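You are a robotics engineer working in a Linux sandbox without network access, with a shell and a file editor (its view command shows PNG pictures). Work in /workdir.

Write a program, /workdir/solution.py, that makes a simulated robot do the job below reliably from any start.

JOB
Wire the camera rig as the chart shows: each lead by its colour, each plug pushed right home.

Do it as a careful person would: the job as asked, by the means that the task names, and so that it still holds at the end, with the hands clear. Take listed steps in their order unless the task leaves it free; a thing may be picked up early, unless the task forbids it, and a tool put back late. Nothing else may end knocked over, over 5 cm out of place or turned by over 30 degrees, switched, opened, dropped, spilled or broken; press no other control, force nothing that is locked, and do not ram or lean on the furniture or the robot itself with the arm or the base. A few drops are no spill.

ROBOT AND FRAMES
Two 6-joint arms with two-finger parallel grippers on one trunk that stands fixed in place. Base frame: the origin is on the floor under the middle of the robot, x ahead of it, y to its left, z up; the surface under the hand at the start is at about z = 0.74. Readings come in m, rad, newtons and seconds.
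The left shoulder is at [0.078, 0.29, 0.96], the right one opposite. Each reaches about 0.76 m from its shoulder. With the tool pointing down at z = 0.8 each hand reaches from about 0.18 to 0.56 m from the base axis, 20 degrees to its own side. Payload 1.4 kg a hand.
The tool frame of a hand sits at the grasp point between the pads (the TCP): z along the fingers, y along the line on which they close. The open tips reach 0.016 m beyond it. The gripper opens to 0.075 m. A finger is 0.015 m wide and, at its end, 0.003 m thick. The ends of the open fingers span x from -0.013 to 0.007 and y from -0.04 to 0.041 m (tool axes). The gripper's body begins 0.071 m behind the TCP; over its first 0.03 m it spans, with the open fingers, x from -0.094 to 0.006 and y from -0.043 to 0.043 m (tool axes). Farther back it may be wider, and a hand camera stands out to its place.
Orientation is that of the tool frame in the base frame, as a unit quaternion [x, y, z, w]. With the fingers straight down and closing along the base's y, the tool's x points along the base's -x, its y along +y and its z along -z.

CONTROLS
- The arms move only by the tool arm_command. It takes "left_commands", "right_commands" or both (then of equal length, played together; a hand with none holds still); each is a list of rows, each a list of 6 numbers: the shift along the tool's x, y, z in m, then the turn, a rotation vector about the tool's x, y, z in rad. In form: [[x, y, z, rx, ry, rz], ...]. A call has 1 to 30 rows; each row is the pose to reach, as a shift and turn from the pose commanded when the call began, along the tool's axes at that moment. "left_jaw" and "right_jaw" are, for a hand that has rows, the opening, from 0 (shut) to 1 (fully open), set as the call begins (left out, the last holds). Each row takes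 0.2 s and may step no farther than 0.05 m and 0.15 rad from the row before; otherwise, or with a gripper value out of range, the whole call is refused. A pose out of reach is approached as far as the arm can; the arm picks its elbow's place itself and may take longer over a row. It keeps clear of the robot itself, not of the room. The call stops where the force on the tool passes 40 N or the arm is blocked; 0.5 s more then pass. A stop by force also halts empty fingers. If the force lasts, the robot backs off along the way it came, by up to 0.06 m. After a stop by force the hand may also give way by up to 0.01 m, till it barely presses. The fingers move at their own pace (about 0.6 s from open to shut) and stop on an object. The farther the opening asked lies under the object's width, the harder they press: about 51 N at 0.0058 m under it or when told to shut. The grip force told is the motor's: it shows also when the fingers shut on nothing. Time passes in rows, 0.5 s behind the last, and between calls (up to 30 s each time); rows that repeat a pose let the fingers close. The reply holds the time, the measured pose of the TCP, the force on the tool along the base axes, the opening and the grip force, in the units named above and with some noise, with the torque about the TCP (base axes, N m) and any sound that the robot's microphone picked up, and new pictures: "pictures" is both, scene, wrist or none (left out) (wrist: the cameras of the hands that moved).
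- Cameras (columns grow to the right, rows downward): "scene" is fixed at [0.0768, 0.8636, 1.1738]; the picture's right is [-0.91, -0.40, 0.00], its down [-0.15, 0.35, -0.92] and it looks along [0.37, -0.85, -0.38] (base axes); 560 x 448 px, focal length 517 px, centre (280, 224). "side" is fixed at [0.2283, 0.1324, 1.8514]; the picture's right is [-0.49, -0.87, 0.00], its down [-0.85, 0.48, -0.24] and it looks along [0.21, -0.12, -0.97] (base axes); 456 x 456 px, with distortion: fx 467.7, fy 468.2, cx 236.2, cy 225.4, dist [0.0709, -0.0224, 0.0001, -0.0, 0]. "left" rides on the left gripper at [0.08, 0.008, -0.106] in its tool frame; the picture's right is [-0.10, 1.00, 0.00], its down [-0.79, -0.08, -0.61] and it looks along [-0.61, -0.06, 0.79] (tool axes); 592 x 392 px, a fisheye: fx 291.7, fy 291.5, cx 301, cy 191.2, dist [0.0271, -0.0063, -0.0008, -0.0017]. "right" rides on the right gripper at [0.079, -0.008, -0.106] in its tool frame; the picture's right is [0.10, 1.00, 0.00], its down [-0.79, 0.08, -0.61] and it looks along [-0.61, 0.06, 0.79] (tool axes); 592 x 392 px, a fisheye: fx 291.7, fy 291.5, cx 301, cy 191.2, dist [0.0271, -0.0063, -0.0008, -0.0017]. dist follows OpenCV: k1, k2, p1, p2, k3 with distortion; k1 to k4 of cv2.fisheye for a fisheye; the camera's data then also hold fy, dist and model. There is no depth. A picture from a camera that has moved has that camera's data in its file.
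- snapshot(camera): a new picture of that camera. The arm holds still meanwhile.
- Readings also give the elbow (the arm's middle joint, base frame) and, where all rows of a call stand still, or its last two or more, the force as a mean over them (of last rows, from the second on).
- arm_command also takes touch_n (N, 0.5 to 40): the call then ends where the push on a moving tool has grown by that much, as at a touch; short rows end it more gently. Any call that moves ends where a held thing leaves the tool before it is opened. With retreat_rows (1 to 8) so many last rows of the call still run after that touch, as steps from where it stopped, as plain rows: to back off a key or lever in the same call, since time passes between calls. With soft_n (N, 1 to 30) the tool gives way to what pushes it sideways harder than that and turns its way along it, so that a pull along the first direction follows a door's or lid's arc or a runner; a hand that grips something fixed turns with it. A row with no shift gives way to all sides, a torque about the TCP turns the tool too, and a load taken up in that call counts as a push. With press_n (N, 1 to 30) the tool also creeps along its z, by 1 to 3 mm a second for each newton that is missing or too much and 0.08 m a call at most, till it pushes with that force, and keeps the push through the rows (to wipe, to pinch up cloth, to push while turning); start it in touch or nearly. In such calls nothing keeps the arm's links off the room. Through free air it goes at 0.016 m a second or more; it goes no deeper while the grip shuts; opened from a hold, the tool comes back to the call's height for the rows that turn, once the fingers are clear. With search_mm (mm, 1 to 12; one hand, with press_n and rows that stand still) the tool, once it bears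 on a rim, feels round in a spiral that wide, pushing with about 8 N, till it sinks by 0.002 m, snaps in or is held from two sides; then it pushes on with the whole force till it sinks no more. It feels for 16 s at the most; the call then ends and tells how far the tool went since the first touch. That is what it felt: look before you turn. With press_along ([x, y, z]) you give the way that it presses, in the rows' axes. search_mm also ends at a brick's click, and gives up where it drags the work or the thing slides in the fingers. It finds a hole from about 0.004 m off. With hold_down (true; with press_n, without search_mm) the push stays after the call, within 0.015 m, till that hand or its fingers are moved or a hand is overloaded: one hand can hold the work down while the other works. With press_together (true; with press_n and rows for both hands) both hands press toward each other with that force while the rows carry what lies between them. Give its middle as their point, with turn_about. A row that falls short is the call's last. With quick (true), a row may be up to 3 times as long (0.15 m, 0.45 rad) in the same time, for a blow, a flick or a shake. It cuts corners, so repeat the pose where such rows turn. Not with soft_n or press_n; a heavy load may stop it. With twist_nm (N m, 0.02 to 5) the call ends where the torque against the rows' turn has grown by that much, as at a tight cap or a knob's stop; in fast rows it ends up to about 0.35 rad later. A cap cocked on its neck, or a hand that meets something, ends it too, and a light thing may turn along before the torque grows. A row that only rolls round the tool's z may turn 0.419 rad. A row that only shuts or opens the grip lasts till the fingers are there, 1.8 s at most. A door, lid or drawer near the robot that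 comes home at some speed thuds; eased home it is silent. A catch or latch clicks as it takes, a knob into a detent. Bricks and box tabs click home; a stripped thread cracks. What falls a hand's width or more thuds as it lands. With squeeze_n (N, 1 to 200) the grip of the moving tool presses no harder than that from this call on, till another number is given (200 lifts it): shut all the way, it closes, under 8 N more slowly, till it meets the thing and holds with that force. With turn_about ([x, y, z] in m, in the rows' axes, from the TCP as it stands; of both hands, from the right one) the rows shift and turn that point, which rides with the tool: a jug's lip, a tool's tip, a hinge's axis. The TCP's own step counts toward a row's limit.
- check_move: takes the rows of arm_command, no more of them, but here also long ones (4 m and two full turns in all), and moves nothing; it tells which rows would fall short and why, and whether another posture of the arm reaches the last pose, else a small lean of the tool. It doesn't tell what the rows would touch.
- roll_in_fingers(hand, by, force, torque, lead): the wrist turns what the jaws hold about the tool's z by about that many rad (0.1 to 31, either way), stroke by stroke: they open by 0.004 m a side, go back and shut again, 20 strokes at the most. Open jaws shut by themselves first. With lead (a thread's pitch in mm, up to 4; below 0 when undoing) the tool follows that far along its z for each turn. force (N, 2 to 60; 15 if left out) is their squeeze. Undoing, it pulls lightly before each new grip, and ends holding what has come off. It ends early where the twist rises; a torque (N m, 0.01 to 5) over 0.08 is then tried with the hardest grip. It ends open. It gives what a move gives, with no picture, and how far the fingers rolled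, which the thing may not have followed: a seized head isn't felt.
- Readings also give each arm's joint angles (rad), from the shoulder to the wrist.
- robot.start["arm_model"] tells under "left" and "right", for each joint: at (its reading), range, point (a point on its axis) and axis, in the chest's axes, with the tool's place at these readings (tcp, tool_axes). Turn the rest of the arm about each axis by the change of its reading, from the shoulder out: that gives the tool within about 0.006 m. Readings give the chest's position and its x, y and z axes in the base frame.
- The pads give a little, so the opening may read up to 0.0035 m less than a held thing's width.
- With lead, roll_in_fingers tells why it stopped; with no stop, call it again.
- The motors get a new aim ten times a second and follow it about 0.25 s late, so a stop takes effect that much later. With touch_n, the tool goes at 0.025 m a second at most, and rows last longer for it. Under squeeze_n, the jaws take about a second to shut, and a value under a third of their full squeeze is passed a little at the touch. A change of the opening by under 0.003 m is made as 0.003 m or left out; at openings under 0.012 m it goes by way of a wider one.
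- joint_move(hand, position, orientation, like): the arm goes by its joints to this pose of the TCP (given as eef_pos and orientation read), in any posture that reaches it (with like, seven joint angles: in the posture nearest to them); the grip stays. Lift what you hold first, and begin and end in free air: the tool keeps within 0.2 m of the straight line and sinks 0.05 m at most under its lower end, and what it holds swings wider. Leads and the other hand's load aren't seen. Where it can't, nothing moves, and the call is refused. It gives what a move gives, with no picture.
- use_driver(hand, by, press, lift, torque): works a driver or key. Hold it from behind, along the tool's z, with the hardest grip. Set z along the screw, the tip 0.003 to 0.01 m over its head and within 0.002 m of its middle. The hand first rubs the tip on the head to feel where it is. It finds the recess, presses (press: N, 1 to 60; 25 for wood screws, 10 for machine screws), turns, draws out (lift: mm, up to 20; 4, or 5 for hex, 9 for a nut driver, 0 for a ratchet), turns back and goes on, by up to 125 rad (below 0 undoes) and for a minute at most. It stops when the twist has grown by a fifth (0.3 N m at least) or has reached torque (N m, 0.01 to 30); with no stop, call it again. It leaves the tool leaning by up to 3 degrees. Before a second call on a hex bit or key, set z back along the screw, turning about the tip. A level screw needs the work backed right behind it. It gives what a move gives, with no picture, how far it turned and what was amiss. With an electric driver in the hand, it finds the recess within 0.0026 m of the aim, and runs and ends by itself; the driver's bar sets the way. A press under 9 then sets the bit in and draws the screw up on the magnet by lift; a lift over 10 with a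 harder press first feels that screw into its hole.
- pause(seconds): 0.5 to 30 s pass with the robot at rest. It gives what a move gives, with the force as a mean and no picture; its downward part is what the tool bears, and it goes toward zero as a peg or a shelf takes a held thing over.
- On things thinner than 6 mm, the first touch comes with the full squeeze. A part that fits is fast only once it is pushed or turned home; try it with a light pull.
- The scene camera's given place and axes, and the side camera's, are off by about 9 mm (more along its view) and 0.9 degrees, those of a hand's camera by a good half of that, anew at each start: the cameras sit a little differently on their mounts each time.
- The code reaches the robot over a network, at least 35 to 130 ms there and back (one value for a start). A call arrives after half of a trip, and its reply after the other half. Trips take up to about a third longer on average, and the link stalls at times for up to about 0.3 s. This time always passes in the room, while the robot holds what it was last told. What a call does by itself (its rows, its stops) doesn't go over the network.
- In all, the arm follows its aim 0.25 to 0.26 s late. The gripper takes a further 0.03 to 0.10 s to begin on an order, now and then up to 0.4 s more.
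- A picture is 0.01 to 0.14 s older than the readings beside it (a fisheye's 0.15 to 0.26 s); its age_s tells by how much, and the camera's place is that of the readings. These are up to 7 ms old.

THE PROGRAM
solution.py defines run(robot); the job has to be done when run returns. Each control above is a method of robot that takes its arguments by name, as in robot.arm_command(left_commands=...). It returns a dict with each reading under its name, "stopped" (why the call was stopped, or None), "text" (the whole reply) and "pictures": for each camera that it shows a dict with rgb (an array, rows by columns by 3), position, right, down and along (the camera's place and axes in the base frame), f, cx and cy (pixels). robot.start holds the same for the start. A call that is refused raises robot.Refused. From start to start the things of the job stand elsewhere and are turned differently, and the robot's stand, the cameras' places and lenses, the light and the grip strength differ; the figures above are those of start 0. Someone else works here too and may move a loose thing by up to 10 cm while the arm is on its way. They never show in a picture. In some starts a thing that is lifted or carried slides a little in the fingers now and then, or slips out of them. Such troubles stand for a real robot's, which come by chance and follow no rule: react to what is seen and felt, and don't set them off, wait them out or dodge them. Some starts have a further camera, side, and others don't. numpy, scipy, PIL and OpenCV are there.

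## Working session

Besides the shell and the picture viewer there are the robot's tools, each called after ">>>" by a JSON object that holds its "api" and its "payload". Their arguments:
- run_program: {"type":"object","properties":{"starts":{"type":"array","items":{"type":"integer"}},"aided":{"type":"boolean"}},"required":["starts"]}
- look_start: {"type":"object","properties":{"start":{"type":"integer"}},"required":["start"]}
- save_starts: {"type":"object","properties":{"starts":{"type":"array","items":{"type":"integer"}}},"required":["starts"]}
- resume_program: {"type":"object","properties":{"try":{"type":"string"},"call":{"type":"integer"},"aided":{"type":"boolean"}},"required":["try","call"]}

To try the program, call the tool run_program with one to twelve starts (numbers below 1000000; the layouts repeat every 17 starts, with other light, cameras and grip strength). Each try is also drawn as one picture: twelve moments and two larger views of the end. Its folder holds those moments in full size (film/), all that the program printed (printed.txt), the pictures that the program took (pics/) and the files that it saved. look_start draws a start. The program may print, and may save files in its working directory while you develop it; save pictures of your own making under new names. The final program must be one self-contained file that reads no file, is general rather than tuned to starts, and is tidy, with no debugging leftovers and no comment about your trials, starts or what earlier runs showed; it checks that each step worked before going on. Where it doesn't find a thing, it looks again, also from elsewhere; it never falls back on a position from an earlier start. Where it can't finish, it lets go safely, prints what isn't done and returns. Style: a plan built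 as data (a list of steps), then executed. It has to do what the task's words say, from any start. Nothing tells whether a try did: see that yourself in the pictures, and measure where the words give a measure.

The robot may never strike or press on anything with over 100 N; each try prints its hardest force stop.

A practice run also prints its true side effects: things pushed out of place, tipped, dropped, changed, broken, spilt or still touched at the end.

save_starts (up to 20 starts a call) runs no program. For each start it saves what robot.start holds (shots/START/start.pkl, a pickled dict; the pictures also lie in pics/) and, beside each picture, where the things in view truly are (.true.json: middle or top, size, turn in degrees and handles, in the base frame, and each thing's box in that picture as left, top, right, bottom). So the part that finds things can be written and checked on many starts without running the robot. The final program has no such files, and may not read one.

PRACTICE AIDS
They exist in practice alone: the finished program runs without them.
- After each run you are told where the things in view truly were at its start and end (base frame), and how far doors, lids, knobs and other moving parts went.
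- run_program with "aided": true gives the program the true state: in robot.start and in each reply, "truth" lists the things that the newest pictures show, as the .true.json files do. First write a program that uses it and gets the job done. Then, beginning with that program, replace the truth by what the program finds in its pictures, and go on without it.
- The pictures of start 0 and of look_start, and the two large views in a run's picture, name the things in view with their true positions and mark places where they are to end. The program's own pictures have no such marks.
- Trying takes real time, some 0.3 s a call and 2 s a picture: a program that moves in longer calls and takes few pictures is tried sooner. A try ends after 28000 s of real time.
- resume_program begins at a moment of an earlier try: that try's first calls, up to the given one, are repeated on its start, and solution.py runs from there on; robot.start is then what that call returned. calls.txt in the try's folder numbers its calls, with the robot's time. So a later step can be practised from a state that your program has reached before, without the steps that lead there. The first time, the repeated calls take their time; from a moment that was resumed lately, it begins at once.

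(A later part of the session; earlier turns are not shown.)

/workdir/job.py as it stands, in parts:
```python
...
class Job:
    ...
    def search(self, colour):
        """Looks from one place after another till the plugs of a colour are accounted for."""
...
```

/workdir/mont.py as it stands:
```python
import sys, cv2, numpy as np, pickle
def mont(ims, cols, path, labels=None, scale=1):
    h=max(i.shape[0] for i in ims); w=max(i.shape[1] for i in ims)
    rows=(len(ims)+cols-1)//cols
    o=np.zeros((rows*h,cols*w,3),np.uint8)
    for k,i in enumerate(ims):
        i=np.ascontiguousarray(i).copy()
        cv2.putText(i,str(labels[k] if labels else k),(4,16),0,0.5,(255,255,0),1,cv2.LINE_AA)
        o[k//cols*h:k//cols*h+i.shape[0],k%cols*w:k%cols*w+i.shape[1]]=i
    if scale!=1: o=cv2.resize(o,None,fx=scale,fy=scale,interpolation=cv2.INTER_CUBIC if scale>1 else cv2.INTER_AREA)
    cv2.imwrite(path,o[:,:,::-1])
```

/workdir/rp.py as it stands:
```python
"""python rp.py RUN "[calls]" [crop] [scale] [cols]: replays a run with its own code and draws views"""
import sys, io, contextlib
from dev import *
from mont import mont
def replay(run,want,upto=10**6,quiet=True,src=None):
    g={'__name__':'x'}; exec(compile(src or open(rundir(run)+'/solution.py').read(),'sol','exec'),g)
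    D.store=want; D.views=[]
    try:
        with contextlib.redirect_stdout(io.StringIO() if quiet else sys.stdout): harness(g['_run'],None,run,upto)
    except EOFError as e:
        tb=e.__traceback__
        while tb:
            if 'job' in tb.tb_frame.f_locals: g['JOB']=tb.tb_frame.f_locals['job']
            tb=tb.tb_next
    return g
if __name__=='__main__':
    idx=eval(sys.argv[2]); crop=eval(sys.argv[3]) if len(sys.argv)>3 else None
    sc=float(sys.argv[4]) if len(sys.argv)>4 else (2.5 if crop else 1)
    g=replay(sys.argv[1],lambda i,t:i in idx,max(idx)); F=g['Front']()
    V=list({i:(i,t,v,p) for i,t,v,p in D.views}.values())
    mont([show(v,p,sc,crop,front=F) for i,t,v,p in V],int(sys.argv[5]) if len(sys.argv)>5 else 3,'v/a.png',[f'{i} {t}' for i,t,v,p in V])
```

```bash
cd /workdir; sed -n 270,300p job.py; for s in 0 1 2 3 4 5 6 7 8; do echo "== $s: $(wc -l < runs/018_start$s/printed.txt) lines"; grep -v '^\[\|^   \[' runs/018_start$s/printed.txt | sort | uniq -c | sort -rn | head -12; done
```

```text
        for line in lines:
            cv2.line(taken, *map(tuple, ground.cells(line).round().astype(int)), 1.0, 12)
        crowd = cv2.blur(taken, (61, 37))
        places = lattice(np.arange(-0.15, -0.064, 0.005), plug.middle[1] + np.arange(-0.2, 0.2, 0.005), 0)
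        shifts = places[:, :2] - plug.pose.p[:2]
        costs = 6 * sample(crowd, ground.cells(places - [0.02, 0, 0]), cv2.INTER_NEAREST)
        costs += 6 * np.linalg.norm(shifts, axis=1) + 1.5 * abs(places[:, 1] - socket_pose(socket).p[1])
        costs += 2 * (np.linalg.norm(shifts, axis=1) < least)
        costs += 0 if plug.taken.on_body else 30 * (abs(shifts[:, 1]) + shifts[:, 0]).clip(0)
        fitter = self.hands[self.sides_near(socket_pose(socket).p[1])[0]]
        costs += 20 * (-fitter.sign * places[:, 1] - 0.05).clip(0)
        for (x, y, _), kept in itertools.product(places[costs.argsort()[:150]], (0, 0.3, 0.6)):
            pose = plug.shape.lying(x, y, kept * plug.pose.yaw)
            tool = pose @ plug.taken.tool
            turn = abs(tool.yaw - (plug.pose @ plug.taken.tool).yaw)
            clear = self.clearance(tool @ gripper_points(plug.taken.jaw)) > 0.004
            if turn < 170 * DEG and clear and hand.reaches(tool) and fitter.reaches(flat_pose(pose.p) @ plug.grip.tool):
                return pose
        return plug.pose

    # ---- steps: getting ready

    def park(self, side):
        hand = self.hand = self.hands[side]
        hand.move(*self.route(hand.base @ tool_pose((0.33, 0.42 * hand.sign, 0.97), 0, 10 * DEG)), hold=0)
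        self.hand = None

    def calibrate(self, side):
        """Finds how the hand's camera sits, and where the rig stands."""
        hand = self.use(side)
        shots = [(self.robot.start["pictures"][side], self.robot.start[side + "_gripper_width"])]
== 0: 522 lines
      6 insert: the plug has shifted in the fingers
      5 carry: the plug has shifted in the fingers
      3 pick: the plug is not under the hand
      1 insert: the plug does not go in
      1 Not plugged in: RECORDER/LAN
== 1: 708 lines
      5 pick: the plug is not under the hand
      5 carry: the plug has shifted in the fingers
      4 insert: the plug does not go in
      3 insert: the plug has shifted in the fingers
      2 pick: the fingers do not get down beside the plug
      1 Not plugged in: NETWORK/LAN, RECORDER/LAN
== 2: 703 lines
      7 insert: the plug has shifted in the fingers
      6 insert: the plug does not go in
      2 pick: the plug is not under the hand
      1 carry: the plug has shifted in the fingers
      1 Not plugged in: RECORDER/LAN
== 3: 370 lines
      1 pick: the fingers do not get down beside the plug
      1 insert: the plug has shifted in the fingers
      1 All plugs are in.
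== 4: 1033 lines
     15 pick: the plug is not under the hand
     15 pick: the fingers do not get down beside the plug
      8 insert: the plug has shifted in the fingers
      7 insert: the plug does not go in
      1 carry: the arm met something
      1 Not plugged in: NETWORK/LAN, RECORDER/LAN, CAMERA A/DATA, RECORDER/CAM B, CAMERA B/DATA, CAMERA B/SYNC
== 5: 898 lines
      8 insert: the plug has shifted in the fingers
      8 insert: the plug does not go in
      2 carry: the plug has shifted in the fingers
      1 Not plugged in: RECORDER/LAN
== 6: 559 lines
      5 pick: the fingers do not get down beside the plug
      3 pick: the plug is not under the hand
      3 insert: the plug does not go in
      2 insert: the plug has shifted in the fingers
      1 carry: the plug has shifted in the fingers
      1 approach: the plug is not where it was
      1 All plugs are in.
== 7: 393 lines
      4 insert: the plug has shifted in the fingers
      3 carry: the plug has shifted in the fingers
      1 pick: the plug is not under the hand
      1 Not plugged in: RECORDER/LAN
== 8: 797 lines
     29 pick: the fingers do not get down beside the plug
      6 carry: the plug has shifted in the fingers
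      5 insert: the plug has shifted in the fingers
      2 pick: the plug is not under the hand
      1 insert: the plug does not go in
      1 Not plugged in: RECORDER/LAN, TRIGGER/SYNC A, CAMERA B/SYNC, TRIGGER/SYNC B, TRIGGER/POWER, SUPPLY/TRIGGER, SUPPLY/LAMP, LAMP/POWER
```

```bash
cd /workdir; cut -c1-230 runs/018_start0/printed.txt | awk '/=====/{n++} n>=12 && n<=15' | head -120
```

```text
[186] ===== green CAMERA B/DATA [-145.8  134.8  -35.8    0.0    0.0  -11.4] try 1
[187] note 13 [ 1.2  1.2  0.2  0.9 -0.4 -0.3] wh(-76,382,2 s0.81 c0.00 v0.00 t8) wh(-76,382,2 s0.74 c0.00 v0.00 t8) re(-74,248,10 s0.82 c0.04 v0.02 t14) re(-82,296,10 s0.88 c0.05 v0.00 t13) gr(-137,186,1 s0.89 c0.00 v0.00 t6) gr(-
[188] pick 13 [ 0.5  0.3  0.3  0.2 -0.2 -0.1] plug [-136.6  110.4  -39.5    0.0   -0.6  -14.6] 0.99 off [-1.6  4.8 21.9  0.8  0.6 -0.6] [0.0 0.2 0.5]
[189] pick 12 [-0.3  0.4 -0.3  0.0  0.1 -0.0] plug [-136.6  110.4  -39.8    0.0   -0.6  -14.7] 0.99 off [-0.9  3.3 20.8  0.7  0.8  0.2] [0.2 0.2 0.6]
[190] pick 11 [ 0.0  0.2  0.1  0.0 -0.0 -0.0] plug [-137.8  111.2  -39.0   -0.0   -0.6  -14.1] 0.81 off [ 2.7  1.7 -0.3  0.7  0.7 -0.3] [-2.5  1.5  7.8]
[190] pick 11 [ 0.0  0.2  0.1  0.0 -0.0 -0.0] plug [-136.8  110.8  -39.5   -0.1   -0.8  -14.2] 0.85 off [ 1.7  2.0  0.4  0.9  0.9 -0.3] [-2.5  1.5  7.8]
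[191] pick 12 [ 0.0  0.2 -0.0  0.0  0.0 -0.0] plug [-136.4  112.2  -39.2   -0.0   -0.7  -13.8] 0.93 off [ 2.5 -0.4  0.0  0.4  0.5 -1.2] [-2.2  0.9  6.4]
[191] width 0.0162 51.1
[192] grip 27 [-2.0 -0.8 -1.8  0.3  0.1 -0.2] change [-0.0  0.1 -0.0  0.0 -1.1 -0.1] [1.0, 1.0] 0.0162 plug [-15.4  22.2   1.1   1.1  -1.1  -0.2] [([0.507, 0.021, 0.783], -90.0, 90)]
[193] grip 22 [ 0.3  1.4 -0.5  0.0  0.1  0.1] change [-0.0 -0.1 -0.0  0.0  0.3 -0.1] [0.93, 0.93] 0.0159 plug [-8.4 22.8  3.0  1.4  0.7 -0.1] [([0.514, 0.021, 0.785], -90.0, 88)]
[193] peck aim [0.0 0.0] raw [-0.4  5.3  2.9] nose [-0.0  5.3  2.7] [-4.7  1.6  0.1]
[194] grip 18 [-1.3 -1.2  0.6 -0.1  0.1 -0.2] change [ 0.0 -0.1  0.1 -0.0 -0.5 -0.1] [1.0, 1.0] 0.0159 plug [-7.9 19.8  3.9  0.8 -0.4 -0.3] [([0.514, 0.018, 0.786], -90.0, 89)]
[194] peck aim [0.0 0.0] raw [0.1 2.2 4.0] nose [-0.0  2.2  4.0] [-2.1 -0.6  0.4]
[195] grip 21 [ 0.0  0.5 -0.6  0.1  0.1  0.1] change [ 0.0 -0.0  0.0 -0.0  0.1 -0.0] [0.96, 0.96] 0.0159 plug [-8.0 19.8  0.8  1.0  0.5 -0.1] [([0.514, 0.018, 0.783], -90.0, 88)]
[195] peck aim [0.0 0.0] raw [0.0 2.3 0.7] nose [-0.0  2.3  0.7] [-4.3  0.7  0.7]
[196] grip 17 [-0.3 -0.4  0.8 -0.1 -0.1 -0.1] change [-0.0  0.1 -0.1  0.1  0.4  0.1] [1.0, 1.0] 0.0159 plug [-8.1 19.4  3.5  1.0  0.6  0.0] [([0.514, 0.018, 0.786], -90.0, 89)]
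[196] peck aim [0.0 1.2] raw [-0.1  1.9  3.5] nose [-0.0  1.9  3.4] [-3.8  1.3  0.4]
[197] grip 22 [-0.3  0.0 -0.9  0.1  0.1  0.0] change [-0.0 -0.2 -0.0  0.1 -0.1 -0.3] [1.0, 1.0] 0.0159 plug [-7.9 19.5 -1.5  1.1  0.4 -0.2] [([0.514, 0.018, 0.781], -90.0, 89)]
[197] peck aim [ 0.0 -1.2] raw [ 0.1  2.0 -1.6] nose [-0.0  2.0 -1.5] [-4.1  1.2  0.2]
[198] grip 17 [-0.1 -0.1  0.7 -0.0 -0.0 -0.0] change [ 0.1 -0.0  0.1 -0.0 -0.7 -0.0] [0.98, 0.98] 0.0159 plug [-7.9 19.7  0.9  1.1 -0.4 -0.1] [([0.514, 0.018, 0.783], -90.0, 89)]
[198] peck aim [1.2 0.0] raw [0.1 2.2 1.0] nose [-0.0  2.2  1.0] [-3.3  0.7 -0.2]
[199] push 10 28 [-1.2 -0.2 -1.2 -0.1  0.3 -0.1] nose [-0.0  2.1  1.1] [ 1.2 -0.4 -0.1] [-7.1 -0.7 -1.9] [([0.514, 0.018, 0.783], -90.0, 89)] [] None
[201] grip 19 [ 0.8  0.9  0.1  0.1 -0.1  0.1] change [-0.0  0.1 -0.1  0.0  0.6  0.1] [1.0, 1.0] 0.0159 plug [-8.1 20.1 -0.2  1.5  1.1  0.3] [([0.514, 0.018, 0.782], -90.0, 88)]
[201] peck aim [-1.2  0.0] raw [-0.1  2.6 -0.3] nose [-0.0  2.6 -0.4] [-3.3  0.9  0.4]
[202] grip 17 [-0.3 -0.6  0.5  0.0 -0.1 -0.1] change [-0.1  0.1 -0.1 -0.0  0.3  0.2] [0.98, 0.98] 0.0159 plug [-7.8 16.5 -0.4  0.9  0.5  0.1] [([0.514, 0.015, 0.782], -90.0, 89)]
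[202] peck aim [0.0 0.0] raw [ 0.2 -1.0 -0.5] nose [-0.0 -1.0 -0.4] [-2.7  0.7 -1.2]
[203] push 10 27 [-0.9 -0.1 -1.5 -0.1  0.3 -0.1] nose [ 2.2  0.0 -0.2] [ 1.3 -0.1  0.2] [-11.6   3.0  -2.3] [([0.516, 0.016, 0.782], -90.0, 89)] [] None
   [204] !! arm_command ['heard: snap']
[204] push 28 19 [ 1.3  0.8 -0.7  0.1 -0.2  0.2] nose [8.8 0.2 0.4] [ 1.4 -1.5  0.4] [ 0.1 -0.9 -3.5] [([0.523, 0.016, 0.781], -90.0, 89)] ['snap'] None
[208] seat CAMERA B/DATA 25 [ 1.5 -0.3 -0.5  0.4 -0.1 -0.5] 1.0 1.0 [1.5 1.2]
[208] note 25 [ 1.2  1.0  0.7  0.1 -0.2  0.3] 
[208] ===== green RECORDER/CAM B [-136.7  185.6  -36.0    0.0    0.0    0.5] try 2
[209] note 12 [ 0.9 -0.8  1.0 -0.2 -0.4  0.2] wh(-76,382,2 s0.71 c0.00 v0.00 t14) re(-83,296,10 s0.83 c0.01 v0.00 t14) gr(-129,207,59 s0.80 c0.00 v0.00 t14)
[210] pick 10 [ 1.1 -0.2  0.4 -0.1 -0.2  0.0] plug [-125.1  208.7  -40.0    0.3   -0.6   59.6] 1.0 off [-1.4 -1.4 25.9 -0.6  0.5  0.0] [0.1 0.2 0.9]
[211] pick 9 [ 0.5  0.4  0.3 -0.0 -0.1  0.1] plug [-124.9  209.1  -40.2    0.0   -0.7   59.5] 0.92 off [ 1.1 -1.8  1.6 -0.3  0.8 -0.2] [-2.1  0.4  5.6]
[211] pick 9 [ 0.5  0.4  0.3 -0.0 -0.1  0.1] plug [-125.9  206.7  -38.8   -0.2    0.0   59.0] 0.78 off [ 2.2  0.4 -0.1  0.2  0.2  0.3] [-2.1  0.4  5.6]
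[212] pick 9 [ 0.1 -0.2  0.0 -0.0 -0.0 -0.0] plug [-123.7  205.7  -38.6   -0.0   -0.0   59.9] 1.0 off [ 0.8  1.2 -0.3 -0.1 -0.0 -0.5] [-1.3  0.5  3.6]
[212] width 0.0159 50.6
[213] grip 25 [-0.7 -0.9 -0.5 -0.2  0.1 -0.1] change [ 0.0 -0.2  0.0 -0.2  0.1 -0.1] [1.0, 1.0] 0.0159 plug [-17.5 192.7  -0.3  -0.4   0.1  -0.5] [([0.506, 0.191, 0.781], -91.0, 89), ([0.523, 0.016, 0.781], -90.0, 89)]
[214] grip 27 [-1.0 -0.1 -0.1 -0.1  0.2 -0.0] change [ 0.0 -0.3  0.0  0.0  0.0 -0.5] [0.98, 0.98] 0.0159 plug [ -9.4 194.2   2.0  -0.1   0.5  -1.1] [([0.514, 0.193, 0.783], -91.0, 89), ([0.523, 0.016, 0.781], -90.0, 89)]
[214] peck aim [0.0 0.0] raw [-1.4 -2.5  2.0] nose [-0.0 -2.5  1.3] [-3.5  0.0  0.0]
[215] grip 24 [ 0.1  0.0  0.0 -0.0 -0.0  0.0] change [-0.1  0.1 -0.1 -0.2 -1.1  0.2] [0.93, 0.93] 0.0159 plug [ -7.6 195.9  -0.1  -0.0  -0.7  -0.3] [([0.514, 0.194, 0.782], -90.0, 88), ([0.523, 0.016, 0.781], -90.0, 89)]
[215] peck aim [0.0 0.0] raw [ 0.4 -0.6 -0.1] nose [-0.0 -0.6  0.2] [-3.6  0.6 -0.6]
[216] push 10 30 [-1.7 -0.1 -0.9  0.0  0.5 -0.2] nose [ 1.8 -0.2  0.2] [ 0.2 -1.1 -0.2] [-8.9  0.6 -3.0] [([0.516, 0.195, 0.782], -90.0, 88), ([0.523, 0.016, 0.781], -90.0, 89)] [] None
   [217] !! arm_command ['heard: snap', 'stopped in row 6 (left hand): the arm was blocked; the commanded pose is now the measured one']
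[217] push 28 25 [ 1.3  0.4  0.0  0.1 -0.4  0.1] nose [ 8.4 -0.1  0.9] [ 0.1 -2.6 -0.2] [ 0.4  0.6 -4.8] [([0.523, 0.195, 0.781], -90.0, 89), ([0.523, 0.016, 0.781], -90.0, 89)] ['snap'] stopped in row 6 (left hand): the arm was b
[221] seat RECORDER/CAM B 23 [ 1.1 -0.0 -0.7  0.1 -0.3 -0.1] 1.0 1.0 [1.1 0.9]
[221] note 23 [-0.1 -0.0  0.9 -0.0 -0.1  0.0] 
[221] ===== red CAMERA A/DATA [-73.5 247.6 -35.8   0.0   0.0  10.5] try 1
[222] note 23 [ 0.0  0.1  0.2 -0.2  0.0  0.0] wh(-75,382,1 s0.89 c0.00 v0.00 t13) wh(-49,445,3 s0.69 c0.00 v0.00 t14) re(-82,297,10 s0.90 c0.06 v0.00 t7) re(-73,248,10 s0.91 c0.02 v0.00 t7)
[223] pick 23 [ 0.5 -0.4  0.6 -0.1 -0.2 -0.1] plug [-70.9 248.4 -38.1  -0.0  -0.8  10.1] 0.98 off [ 0.9 -1.2 23.6 -0.3  1.2 -0.4] [-0.0  0.4  0.6]
[224] pick 16 [ 0.1 -0.1 -0.2  0.0  0.0  0.1] plug [-70.9 248.5 -37.9   0.1  -1.1  10.0] 0.9 off [ 1.1 -0.3  0.4 -0.2  1.7 -0.0] [-2.1  0.6  5.8]
[224] pick 16 [ 0.1 -0.1 -0.2  0.0  0.0  0.1] plug [-70.6 248.5 -38.1   0.1  -1.2  10.0] 0.9 off [ 0.8 -0.3  0.6 -0.2  1.8 -0.0] [-2.1  0.6  5.8]
[225] pick 15 [ 0.2 -0.2 -0.0 -0.1 -0.0 -0.1] plug [-70.1 246.3 -36.8   0.0  -1.0  10.1] 0.91 off [ 3.1  0.7 -0.6 -0.5  0.7 -0.1] [-1.2 -0.1  3.6]
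[225] width 0.0159 50.7
[226] grip 26 [-1.0 -1.0 -0.9  0.5  0.0 -0.2] change [-0.0  0.0 -0.1 -0.1 -1.1 -0.1] [0.96, 0.96] 0.0159 plug [-15.5 125.5  -2.3   0.9  -1.1  -0.1] [([0.508, 0.124, 0.779], -90.0, 90)]
[227] grip 22 [-0.2  1.1 -0.3  0.0  0.2  0.2] change [ 0.1 -0.1  0.1 -0.1 -0.2 -0.1] [0.94, 0.94] 0.0159 plug [ -9.2 126.9  -0.6   0.6   0.7   0.1] [([0.514, 0.125, 0.781], -90.0, 88)]
[227] peck aim [0.0 0.0] raw [-1.2  4.4 -0.7] nose [-0.0  4.4 -1.3] [-3.8  0.0  1.2]
[228] grip 18 [-0.6 -0.9  0.5 -0.0  0.0 -0.2] change [ 0.1 -0.1  0.1 -0.1 -0.9 -0.0] [0.96, 0.96] 0.0159 plug [ -8.0 125.2   0.3   0.5  -0.1  -0.0] [([0.514, 0.124, 0.782], -90.0, 88)]
[228] peck aim [0.0 0.0] raw [0.0 2.7 0.4] nose [-0.0  2.7  0.4] [-3.0 -0.0  0.6]
[229] grip 22 [-0.3  0.2 -0.3 -0.0  0.1  0.0] change [-0.0  0.0 -0.1 -0.1  0.1  0.0] [0.94, 0.94] 0.0159 plug [ -8.1 124.9   1.0   0.5   0.7   0.1] [([0.514, 0.123, 0.783], -90.0, 88)]
[229] peck aim [0.0 0.0] raw [-0.1  2.4  0.9] nose [-0.0  2.4  0.8] [-4.2  0.8  0.8]
[230] grip 17 [-0.0 -0.4  0.6 -0.0 -0.1 -0.1] change [-0.0  0.1 -0.1 -0.1  0.6  0.2] [0.96, 0.96] 0.0159 plug [ -8.1 125.0   1.7   0.5   1.2   0.4] [([0.514, 0.123, 0.784], -90.0, 88)]
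[230] peck aim [0.0 1.2] raw [-0.1  2.5  1.5] nose [-0.0  2.5  1.5] [-4.3  1.1  0.6]
[231] grip 25 [-0.4 -0.0 -0.9  0.1  0.1 -0.1] change [ 0.1 -0.1  0.1 -0.0 -1.0 -0.3] [0.96, 0.94] 0.0159 plug [ -7.8 124.7  -2.3   0.7  -0.2  -0.1] [([0.514, 0.123, 0.78], -90.0, 88)]
[231] peck aim [ 0.0 -1.2] raw [ 0.2  2.2 -2.2] nose [-0.0  2.2 -2.1] [-3.5 -0.0  0.8]
[232] grip 17 [ 0.1  0.4 -0.1 -0.0  0.0  0.2] change [-0.1  0.1 -0.2 -0.1  0.8  0.2] [0.94, 0.94] 0.0159 plug [ -7.2 123.1   0.1   0.2   1.5   0.4] [([0.515, 0.122, 0.782], -90.0, 87)]
[232] peck aim [1.2 0.0] raw [ 0.7  0.7 -0.1] nose [-0.0  0.7  0.4] [-3.2 -0.1  0.3]
[233] push 10 24 [-0.8  0.0 -0.6 -0.1  0.3 -0.0] nose [1.4 0.4 0.5] [0.1 1.2 0.4] [-9.9  0.7 -2.9] [([0.516, 0.121, 0.782], -90.0, 87)] [] None
   [234] !! arm_command ['heard: snap', 'stopped in row 6 (left hand): the arm was blocked; the commanded pose is now the measured one']
[234] push 28 19 [ 1.2  0.7 -0.7  0.4 -0.4  0.1] nose [7.9 0.1 0.9] [-0.3 -0.0  0.3] [-0.6 -0.2 -4.1] [([0.523, 0.121, 0.782], -90.0, 87)] ['snap'] stopped in row 6 (left hand): the arm was blocked; the commanded pose is now the m
[238] seat CAMERA A/DATA 23 [ 1.1 -0.1 -0.4 -0.0  0.9  0.0] 1.0 1.0 [1.1 0.9]
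[238] note 23 [ 0.3  0.8  0.4 -0.0 -0.0  0.1] 
[238] ===== red RECORDER/CAM A [-81.7 296.6 -36.0   0.0   0.0   9.9] try 1
[239] note 11 [ 0.5  0.1  0.8 -0.4 -0.1  0.2] wh(-76,383,1 s0.90 c0.00 v0.00 t11) wh(-51,445,3 s0.76 c0.00 v0.00 t14) re(-82,303,42 s0.85 c0.00 v0.00 t11)
[240] pick 12 [-0.3 -0.9  0.5 -0.2 -0.1 -0.1] plug [-80.8 303.6 -38.0  -0.1  -0.6  42.5] 1.0 off [-0.4 -1.5 25.9 -0.5  0.2 -0.5] [-0.0 -0.1  0.4]
[241] pick 6 [ 0.2 -0.0  0.2 -0.0 -0.1 -0.0] plug [-80.7 303.9 -38.0   0.2  -0.8  42.7] 0.96 off [ 1.6 -2.0  0.6 -0.9  0.6 -0.3] [-1.1 -0.1  4.3]
[241] pick 6 [ 0.2 -0.0  0.2 -0.0 -0.1 -0.0] plug [-81.0 303.6 -37.8   0.2  -0.7  42.6] 0.97 off [ 1.9 -1.8  0.4 -0.9  0.5 -0.3] [-1.1 -0.1  4.3]
[242] pick 5 [0.0 0.0 0.0 0.0 0.0 0.0] plug [-79.2 301.5 -37.2   0.0  -0.2  44.8] 0.66 off [ 0.2  0.8 -0.4 -0.6 -0.2 -2.6] [-0.5 -0.0  2.0]
[242] width 0.0159 51.3
[243] grip 16 [ 0.1 -1.4 -0.7  0.0 -0.0 -0.2] change [-0.0 -0.4 -0.0 -0.2 -0.9 -1.0] [0.98, 0.98] 0.0162 plug [-16.4 247.6  -0.2  -0.2  -1.0  -1.1] [([0.506, 0.246, 0.781], -91.0, 89), ([0.523, 0.121, 0.782], -90.0, 88)]
[244] grip 17 [-0.7  0.7 -0.1 -0.0  0.2  0.3] change [-0.1 -0.1 -0.1 -0.1  0.4 -0.2] [0.93, 0.91] 0.0159 plug [ -8.7 248.4  -1.1  -0.2   0.8  -0.3] [([0.514, 0.247, 0.781], -91.0, 88), ([0.523, 0.121, 0.782], -90.0, 88)]
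[244] peck aim [0.0 0.0] raw [-0.7  1.9 -1.2] nose [-0.0  1.9 -1.6] [-3.1  0.2 -0.5]
[245] grip 15 [ 0.1 -0.2  0.7  0.0 -0.1 -0.1] change [-0.1 -0.0 -0.2 -0.1  0.4 -0.1] [0.98, 0.98] 0.0159 plug [ -8.2 249.2   2.2  -0.0   0.8  -0.1] [([0.514, 0.248, 0.784], -90.0, 88), ([0.523, 0.121, 0.782], -90.0, 88)]
[245] peck aim [0.0 0.0] raw [-0.2  2.7  2.1] nose [-0.0  2.7  2.0] [-4.9  0.4  0.6]
[246] grip 20 [-0.4 -0.5 -1.1 -0.0  0.1 -0.0] change [ 0.0 -0.1  0.0  0.0 -0.2 -0.2] [0.93, 0.93] 0.0159 plug [ -7.0 246.7  -0.2  -0.0   0.3  -0.0] [([0.515, 0.245, 0.782], -90.0, 88), ([0.523, 0.121, 0.782], -90.0, 88)]
[246] peck aim [0.0 0.0] raw [ 1.0  0.2 -0.3] nose [-0.0  0.3  0.3] [-3.1  0.3  0.1]
   [247] !! arm_command ['stopped in row 4 (left hand): the arm was blocked; the commanded pose is now the measured one']
[247] push 10 14 [ 0.2  0.2  0.3  0.1 -0.1 -0.0] nose [-4.5  0.4 -1.6] [ 0.0  1.4 -0.4] [ 0.1  0.3 -0.4] [([0.511, 0.245, 0.781], -91.0, 87), ([0.523, 0.121, 0.782], -90.0, 88)] [] stopped in row 4 (left hand): the arm was blocked
[249] grip 15 [ 0.0  0.3  0.3  0.0 -0.0  0.2] change [-0.0 -0.2 -0.0  0.0  0.7 -0.3] [0.95, 0.95] 0.0159 plug [ -8.8 244.3   0.7  -0.8   1.4  -0.7] [([0.514, 0.243, 0.782], -91.0, 88), ([0.523, 0.121, 0.782], -90.0, 88)]
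[249] peck aim [0.0 1.2] raw [-0.8 -2.3  0.5] nose [-0.0 -2.4  0.0] [-3.9  0.2 -0.5]
[250] grip 17 [-0.2  0.1 -0.3 -0.0  0.0  0.0] change [ 0.1  0.0  0.1 -0.1 -1.2  0.0] [0.95, 0.95] 0.0159 plug [ -7.9 244.5  -2.2  -0.9  -0.3  -0.5] [([0.514, 0.243, 0.78], -91.0, 88), ([0.523, 0.121, 0.782], -90.0, 88)]
[250] peck aim [ 0.0 -1.2] raw [ 0.1 -2.0 -2.2] nose [-0.0 -2.0 -2.1] [-5.1  0.3  0.9]
[251] grip 15 [-0.1  0.6 -0.0 -0.1  0.0  0.1] change [-0.0 -0.0 -0.1  0.0  0.6 -0.0] [0.95, 0.95] 0.0159 plug [ -8.1 244.9  -0.5  -1.0   1.2  -0.8] [([0.514, 0.244, 0.782], -91.0, 87), ([0.523, 0.121, 0.782], -90.0, 88)]
[251] peck aim [1.2 0.0] raw [-0.1 -1.8 -0.7] nose [-0.0 -1.8 -0.8] [-4.8  0.0 -0.1]
[252] grip 15 [-0.0 -0.5  0.5 -0.0 -0.1 -0.2] change [ 0.0  0.1  0.1  0.0 -0.1  0.0] [0.95, 0.95] 0.0159 plug [ -7.9 244.7  -0.4  -0.9   0.6  -0.7] [([0.514, 0.243, 0.782], -91.0, 88), ([0.523, 0.121, 0.782], -90.0, 88)]
[252] peck aim [-1.2  0.0] raw [ 0.1 -1.9 -0.4] nose [-0.0 -1.9 -0.4] [-4.5  0.2  0.3]
[253] push 10 22 [-1.4  0.5 -0.4  0.1  0.4  0.1] nose [ 0.0 -2.1 -0.3] [-1.0  0.5 -1.2] [-10.0   0.8   0.4] [([0.514, 0.244, 0.782], -92.0, 88), ([0.523, 0.121, 0.782], -90.0, 88)] [] None
[255] grip 15 [ 0.8 -0.3  0.3  0.0 -0.2  0.0] change [-0.0 -0.1 -0.1  0.0  0.2 -0.0] [0.95, 0.95] 0.0159 plug [ -8.1 244.3   0.5  -1.0   0.9  -1.1] [([0.514, 0.243, 0.783], -91.0, 88), ([0.523, 0.121, 0.782], -90.0, 88)]
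[255] peck aim [0.0 0.0] raw [-0.1 -2.4  0.3] nose [-0.0 -2.4  0.3] [-4.6 -0.2  0.2]
[256] grip 15 [ 0.0  0.4  0.1  0.0 -0.0  0.1] change [-0.1 -0.2 -0.2 -0.0  0.5 -0.5] [0.97, 0.97] 0.0159 plug [ -7.4 247.1   0.1  -1.0   1.1  -1.0] [([0.515, 0.246, 0.782], -91.0, 87), ([0.523, 0.121, 0.782], -91.0, 88)]
[256] peck aim [0.0 2.2] raw [ 0.6  0.5 -0.1] nose [-0.0  0.5  0.3] [-3.7 -0.1 -0.2]
[257] grip 15 [-0.2 -0.8 -0.1 -0.0  0.0 -0.2] change [-0.0  0.0 -0.0  0.0  0.5  0.1] [0.95, 0.95] 0.0159 plug [ -8.1 246.1  -1.4  -1.1   1.2  -0.7] [([0.515, 0.245, 0.78], -91.0, 88), ([0.523, 0.121, 0.782], -91.0, 88)]
[257] peck aim [ 0.0 -2.2] raw [-0.1 -0.5 -1.6] nose [-0.0 -0.5 -1.6] [-4.3  0.0  1.3]
[258] push 10 22 [-1.3  0.6 -0.7  0.0  0.4  0.1] nose [ 1.9 -0.4 -0.1] [-1.4  0.7 -0.8] [-10.1   1.1  -1.6] [([0.517, 0.245, 0.782], -91.0, 89), ([0.523, 0.121, 0.782], -91.0, 88)] [] None
   [259] !! arm_command ['heard: snap', 'stopped in row 5 (left hand): the arm was blocked; the commanded pose is now the measured one']
[259] push 28 15 [ 1.6  0.3 -0.5 -0.0 -0.4  0.1] nose [ 8.1 -0.3  1.4] [-1.4 -0.6 -1.0] [ 1.3 -1.5 -5.9] [([0.523, 0.245, 0.782], -91.0, 87), ([0.523, 0.121, 0.782], -91.0, 89)] ['snap'] stopped in row 5 (left hand): the arm was b
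[263] seat RECORDER/CAM A 19 [ 1.1 -0.0 -0.5 -0.4  0.5 -1.0] 0.97 1.0 [1.1 0.8]
[263] note 19 [ 0.1  0.4  1.2 -0.0 -0.2 -0.0] wh(-51,446,4 s0.80 c0.00 v0.00 t0) wh(-51,446,4 s0.72 c0.00 v0.00 t0)
```

```bash
cd /workdir; grep -n '=====\|^[a-z]*: ' runs/018_start0/printed.txt | cut -c1-120 | sed -n 14,60p; awk '/===== white RECORDER/{n++} n==1' runs/018_start0/printed.txt | cut -c1-215 | head -30
```

```text
224:[186] ===== green CAMERA B/DATA [-145.8  134.8  -35.8    0.0    0.0  -11.4] try 1
255:[208] ===== green RECORDER/CAM B [-136.7  185.6  -36.0    0.0    0.0    0.5] try 2
272:[221] ===== red CAMERA A/DATA [-73.5 247.6 -35.8   0.0   0.0  10.5] try 1
297:[238] ===== red RECORDER/CAM A [-81.7 296.6 -36.0   0.0   0.0   9.9] try 1
333:[263] ===== white RECORDER/LAN [-75.5 382.5 -34.9   0.0   0.0   0.8] try 1
341:carry: the plug has shifted in the fingers
343:[273] ===== white RECORDER/LAN [-80.0 363.2 -34.8   0.0   0.0   0.0] try 2
351:carry: the plug has shifted in the fingers
353:[283] ===== white NETWORK/LAN [-53.9 445.2 -34.8   0.0   0.0  12.5] try 2
361:carry: the plug has shifted in the fingers
363:[293] ===== white RECORDER/LAN [-85.0 342.2 -34.8   0.0   0.0   0.0] try 3
375:insert: the plug has shifted in the fingers
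377:[306] ===== white NETWORK/LAN [-65.8 409.5 -34.8   0.0   0.0   0.1] try 3
383:pick: the plug is not under the hand
384:[312] ===== white NETWORK/LAN [-63.3 414.2 -34.7   0.0   0.0  20.5] try 4
397:insert: the plug has shifted in the fingers
399:[325] ===== white RECORDER/LAN [-59.6 312.2 -34.8   0.0   0.0   2.2] try 4
404:pick: the plug is not under the hand
405:[330] ===== white NETWORK/LAN [-63.6 385.5 -34.9   0.0   0.0  -0.2] try 5
416:insert: the plug has shifted in the fingers
418:[342] ===== white RECORDER/LAN [-51.7 303.4 -34.8   0.0   0.0 -10.2] try 5
437:insert: the plug has shifted in the fingers
439:[358] ===== white NETWORK/LAN [-68.5 370.8 -34.9   0.0   0.0  -0.8] try 6
445:pick: the plug is not under the hand
446:[364] ===== white RECORDER/LAN [-58.1 295.7 -34.8   0.0   0.0   1.5] try 6
459:insert: the plug has shifted in the fingers
461:[377] ===== white NETWORK/LAN [-58.6 376.2 -34.8   0.0   0.0  12.9] try 7
487:[396] ===== white RECORDER/LAN [-62.2 282.2 -34.8   0.0   0.0   0.4] try 7
496:insert: the plug has shifted in the fingers
498:[407] ===== white RECORDER/LAN [-70.0 274.3 -34.8   0.0   0.0   0.0] try 8
506:carry: the plug has shifted in the fingers
[263] ===== white RECORDER/LAN [-75.5 382.5 -34.9   0.0   0.0   0.8] try 1
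[264] note 10 [-0.3 -0.4  0.0 -0.4  0.0  0.3] wh(-76,383,-0 s0.91 c0.00 v0.00 t6) wh(-51,446,2 s0.84 c0.00 v0.00 t11)
[265] pick 12 [ 0.9 -0.5 -0.1 -0.1 -0.1  0.0] plug [-75.4 383.3 -35.9  -0.0  -0.4  -0.4] 0.93 off [ 0.9 -1.5 22.1 -0.0  0.2  0.0] [-0.6 -0.1  0.7]
[266] pick 5 [0.0 0.0 0.0 0.0 0.0 0.0] plug [-76.6 383.5 -35.1  -0.0  -0.1  -0.4] 0.77 off [ 3.2 -1.4 -1.7 -0.0 -0.2 -0.0] [-1.8 -0.2  4.7]
[266] pick 5 [0.0 0.0 0.0 0.0 0.0 0.0] plug [-73.4 384.0 -37.4  -0.0   0.1   0.7] 0.62 off [ 0.0 -1.4  0.5  0.0 -0.3 -1.1] [-1.8 -0.2  4.7]
[267] pick 4 [0.0 0.0 0.0 0.0 0.0 0.0] plug [-74.3 382.7 -37.1  -0.1  -0.1  -0.1] 0.48 off [ 0.9 -0.1  0.1  0.1 -0.1 -0.4] [-1.8 -0.2  2.7]
[267] width 0.0159 50.9
[268] grip 16 [ 0.0  0.1 -0.1  0.2  0.0 -0.0] change [  1.6  -0.9   3.4   0.1 -10.2  -0.9] [0.5, 0.77] 0.0159 plug [-16.0 297.3   4.4   0.2 -10.4  -1.1] [([0.507, 0.297, 0.783], -90.0, 90)]
carry: the plug has shifted in the fingers
[269] put down [-80.0 363.2 -34.8   0.0   0.0   0.0]
```

```bash
cd /workdir; time python rp.py 18.0 "[265,266,267,268,288,298]" "(200,60,400,260)" 3 3
```

```text
real	0m37.037s
user	0m38.266s
sys	0m0.523s
```

View /workdir/v/a.png

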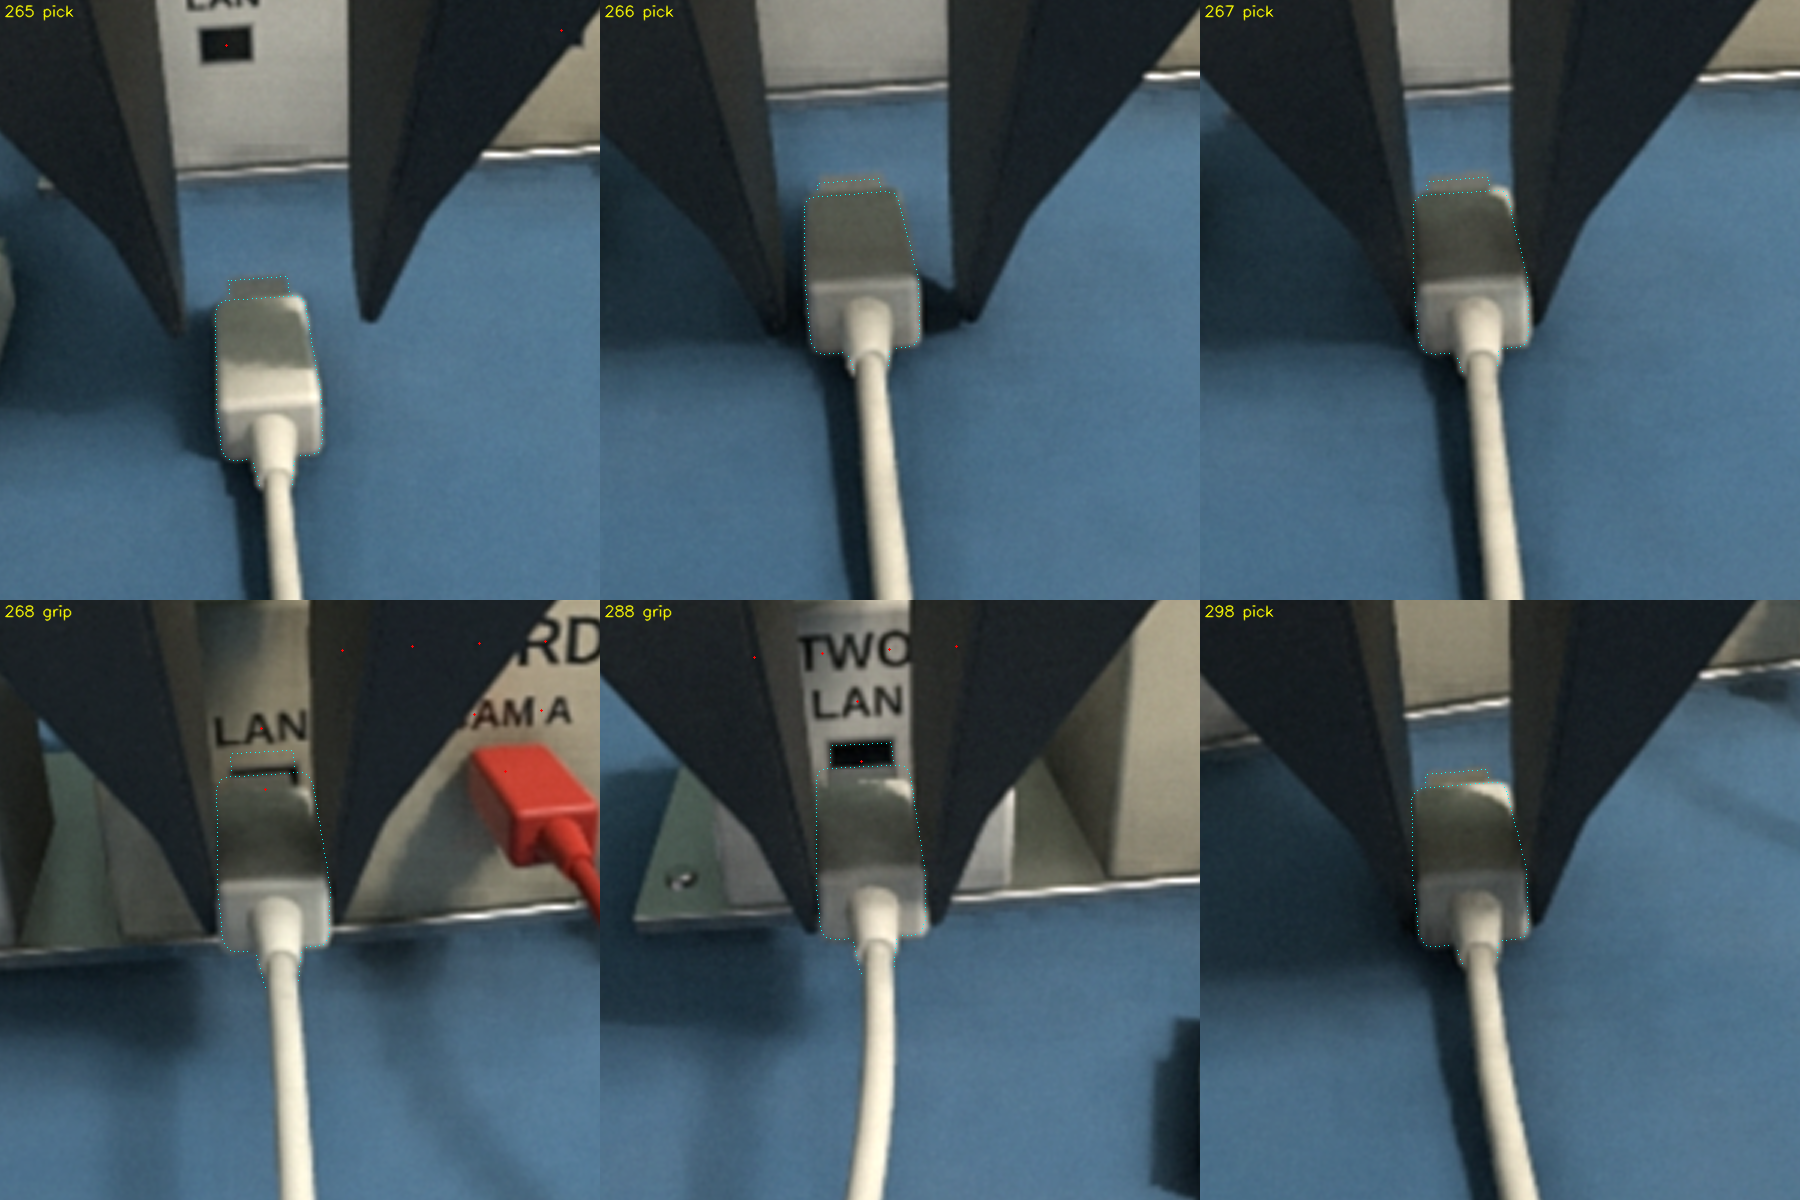

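```bash
cd /workdir; cat > an1.py <<'E'
import re,sys,glob,numpy as np
np.set_printoptions(suppress=True,linewidth=200,precision=1)
def nums(s): return np.array([float(x) for x in re.findall(r'-?\d+\.?\d*',s)])
for d in sorted(glob.glob(f'runs/{sys.argv[1]}_*')):
    col=None;n=0;big=0
    for l in open(d+'/printed.txt'):
        m=re.search(r'===== (\w+) (\w+.*?) \[',l)
        if m: col=m.group(1);sock=m.group(2)
        m=re.search(r'\[(\d+)\] grip .*change \[(.*?)\] \[(.*?)\] (\S+) plug \[(.*?)\] (.*)',l)
        if m and col!='white':
            c=nums(m.group(2)); n+=1
            if abs(c[:3]).max()>1 or abs(c[3:]).max()>3: print(d[-6:],m.group(1),col,sock,c,m.group(3),m.group(4),nums(m.group(5)),m.group(6)[:45])
    print(d,n)
E
python an1.py 018
```

```text
start0 142 orange LAMP/POWER [ 0.3 -0.4  0.5  0.  -3.2 -1.6] 0.93, 0.96 0.0114 [ -16.1 -386.4   -1.2    0.4   -3.1   -1.6] []
runs/018_start0 68
start1 189 purple CAMERA B/SYNC [ 0.9 -3.5  0.8  0.  -0.3  0.7] 0.33, 0.37 0.0115 [-12.9 -26.4   7.2  -0.6  -0.1   1.4] [([0.512, -0.026, 0.788], -82.0, 88), ([0.525
start1 190 purple CAMERA B/SYNC [ 0.6  0.5  1.3  0.  -2.4  0.6] 0.36, 0.33 0.0115 [-11.8 -23.6   4.5  -0.5  -2.2   1.2] [([0.512, -0.023, 0.784], -83.0, 88), ([0.525
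start1 193 purple CAMERA B/SYNC [ 0.5  0.4  1.1  0.  -1.4  0.6] 0.42, 0.39 0.0115 [-11.8 -22.    4.8  -0.3  -1.5   1.3] [([0.512, -0.022, 0.784], -84.0, 84), ([0.525
start1 205 purple CAMERA B/SYNC [-1.6  0.9 -2.6  0.   5.7  1.4] 0.58, 0.63 0.0115 [-14.1 -23.5  -2.6  -0.2   6.3   1.9] [([0.512, -0.025, 0.78], -86.0, 82), ([0.525,
runs/018_start1 55
start2 190 orange SUPPLY/LAMP [ 0.1 -0.1  0.3  0.  -5.2 -1. ] 0.93, 0.93 0.0115 [ -15.  -306.9    2.4    0.2   -5.3   -0.8] []
start2 206 orange LAMP/POWER [-0.1  3.4 -0.7  0.  -1.8 -0.7] 0.34, 0.41 0.0115 [  -7.2 -381.6    0.4   -0.    -1.7   -1. ] []
start2 221 orange LAMP/POWER [-0.1 -1.2 -0.1 -0.   0.8 -1.6] 0.87, 0.9 0.0115 [  -9.2 -388.    -8.2   -0.3    1.3   -1.7] []
start2 384 red CAMERA A/DATA [ 0.1  0.1  0.3 -0.1 -3.3  0.1] 0.96, 0.96 0.0161 [-13.7 126.1  -3.    1.   -3.4  -0. ] [([0.508, 0.125, 0.778], -91.0, 92), ([0.523,
start2 450 yellow TRIGGER/SYNC A [ 0.4  2.5  0.6 -0.   1.8 -1.6] 0.45, 0.6 0.0112 [-19.8 -93.2  -0.3  -0.8   1.5  -1.8] [([0.525, 0.079, 0.781], -90.0, 91), ([0.51, 
start2 451 yellow TRIGGER/SYNC A [-0.4 -1.7 -0.9 -0.1  1.  -2.8] 0.73, 0.77 0.0112 [-18.7 -99.5  -5.5  -1.7   2.7  -2.4] [([0.525, 0.079, 0.781], -90.0, 91), ([0.512,
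runs/018_start2 96
start3 37 black TRIGGER/POWER [-0.3 -1.3 -0.7  0.  -0.4 -1.7] 0.74, 0.64 0.0114 [ -15.4 -189.3   -1.    -0.4   -0.4   -1.6] []
runs/018_start3 57
start4 46 orange LAMP/POWER [ 0.  -0.1  0.1 -0.  -3.8  0. ] 0.88, 0.88 0.0115 [ -20.1 -392.4   -6.6   -0.3   -3.3   -0.4] []
start4 60 orange SUPPLY/LAMP [ 0.2  0.   0.5  0.  -3.3 -0.2] 0.93, 0.93 0.0115 [ -16.  -309.9   -0.9   -0.1   -3.2   -0.3] []
start4 73 black SUPPLY/TRIGGER [ 0.9 -0.7  1.8 -0.  -4.9 -1.2] 0.71, 0.81 0.0115 [ -15.9 -263.1    3.9   -0.2   -4.9   -1.6] []
start4 74 black SUPPLY/TRIGGER [-1.   0.6 -1.6  0.   3.   0.9] 1.0, 1.0 0.0115 [  -7.7 -262.5    3.6   -0.1    2.6    0.8] []
start4 134 purple CAMERA B/SYNC [-0.1  0.2 -0.3 -0.   3.3  0.5] 0.8, 0.71 0.0114 [-12.6 -24.7   4.3  -2.1   3.2   1.6] [([0.522, -0.027, 0.781], 91.0, 90)]
start4 473 yellow CAMERA A/SYNC [-0.7 -0.1 -1.1 -0.   4.  -0.3] 0.97, 0.97 0.0115 [-15.1  90.6  13.3   1.4   4.9  -0.2] [([0.512, 0.089, 0.795], -89.0, 85), ([0.525,
runs/018_start4 125
start5 74 black TRIGGER/POWER [ 0.1  0.3  0.1 -0.  -3.2 -4.3] 0.52, 1.0 0.0115 [ -19.3 -185.    -7.4   -0.5   -2.3   -4.7] []
start5 81 black TRIGGER/POWER [-0.8  0.2 -1.4  0.   5.6  0.5] 0.96, 0.96 0.0115 [  -3.6 -187.     1.2   -0.6    4.8    0.5] []
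start5 82 black TRIGGER/POWER [-0.2 -0.  -0.4 -0.   3.4  0.2] 1.0, 1.0 0.0115 [  -8.9 -187.3    2.8   -0.9    4.     1. ] []
start5 160 orange LAMP/POWER [-0.1  1.9 -0.3  0.  -0.1 -1.4] 0.38, 0.71 0.0113 [ -14.  -385.1    2.4    0.5   -0.9   -2.1] []
start5 161 orange LAMP/POWER [ 0.2 -1.3  0.3 -0.  -1.1 -2. ] 0.86, 0.86 0.0113 [  -7.1 -385.1   -0.5    0.8   -0.6   -2.5] []
start5 312 black SUPPLY/TRIGGER [ 0.4  1.5  0.8  0.1 -2.4 -3.2] 0.41, 0.67 0.0113 [ -13.7 -260.8    3.5   -0.1   -2.9   -3. ] []
start5 313 black SUPPLY/TRIGGER [-0.3 -1.2 -0.6 -0.   0.9 -1.7] 0.96, 0.97 0.0113 [  -9.  -264.9    2.5    0.1    1.3   -1.6] []
start5 397 green CAMERA B/DATA [ 0.1 -0.2  0.2  0.1 -3.6  0.6] 1.0, 1.0 0.016 [-9.4 29.6  8.4  2.9 -4.6  0.9] [([0.511, 0.028, 0.79], -89.0, 92)]
runs/018_start5 118
start6 421 green RECORDER/CAM B [-0.2 -0.3 -0.3  0.2  9.  -0.3] 0.43, 1.0 0.0162 [-19.2 191.6  -2.2  -0.8   9.6  -0.7] [([0.522, 0.017, 0.782], -93.0, 88), ([0.504,
runs/018_start6 52
start7 24 orange LAMP/POWER [ 0.4 -0.6  0.9  0.  -5.1 -0.4] 0.82, 0.82 0.0115 [ -18.6 -387.7   -2.1    0.1   -4.9   -0.3] []
start7 43 orange SUPPLY/LAMP [ 0.3 -0.4  0.6  0.  -4.8 -1.3] 0.89, 0.93 0.0115 [ -16.1 -310.2   -2.6    0.2   -4.7   -1.1] []
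start7 120 yellow TRIGGER/SYNC A [ 0.1 -0.1  0.1  0.  -3.4 -0.9] 0.69, 0.76 0.0113 [-18.8 -95.    2.    0.3  -3.6  -0.6] [([0.504, -0.097, 0.784], -90.0, 91)]
start7 159 yellow CAMERA A/SYNC [-0.1 -0.7 -0.3 -0.  -0.7  4.3] 0.43, 0.73 0.0115 [-19.7  83.4  -1.2   0.6  -1.    4.1] [([0.505, 0.081, 0.78], -84.0, 90), ([0.525, 
runs/018_start7 44
runs/018_start8 19
```

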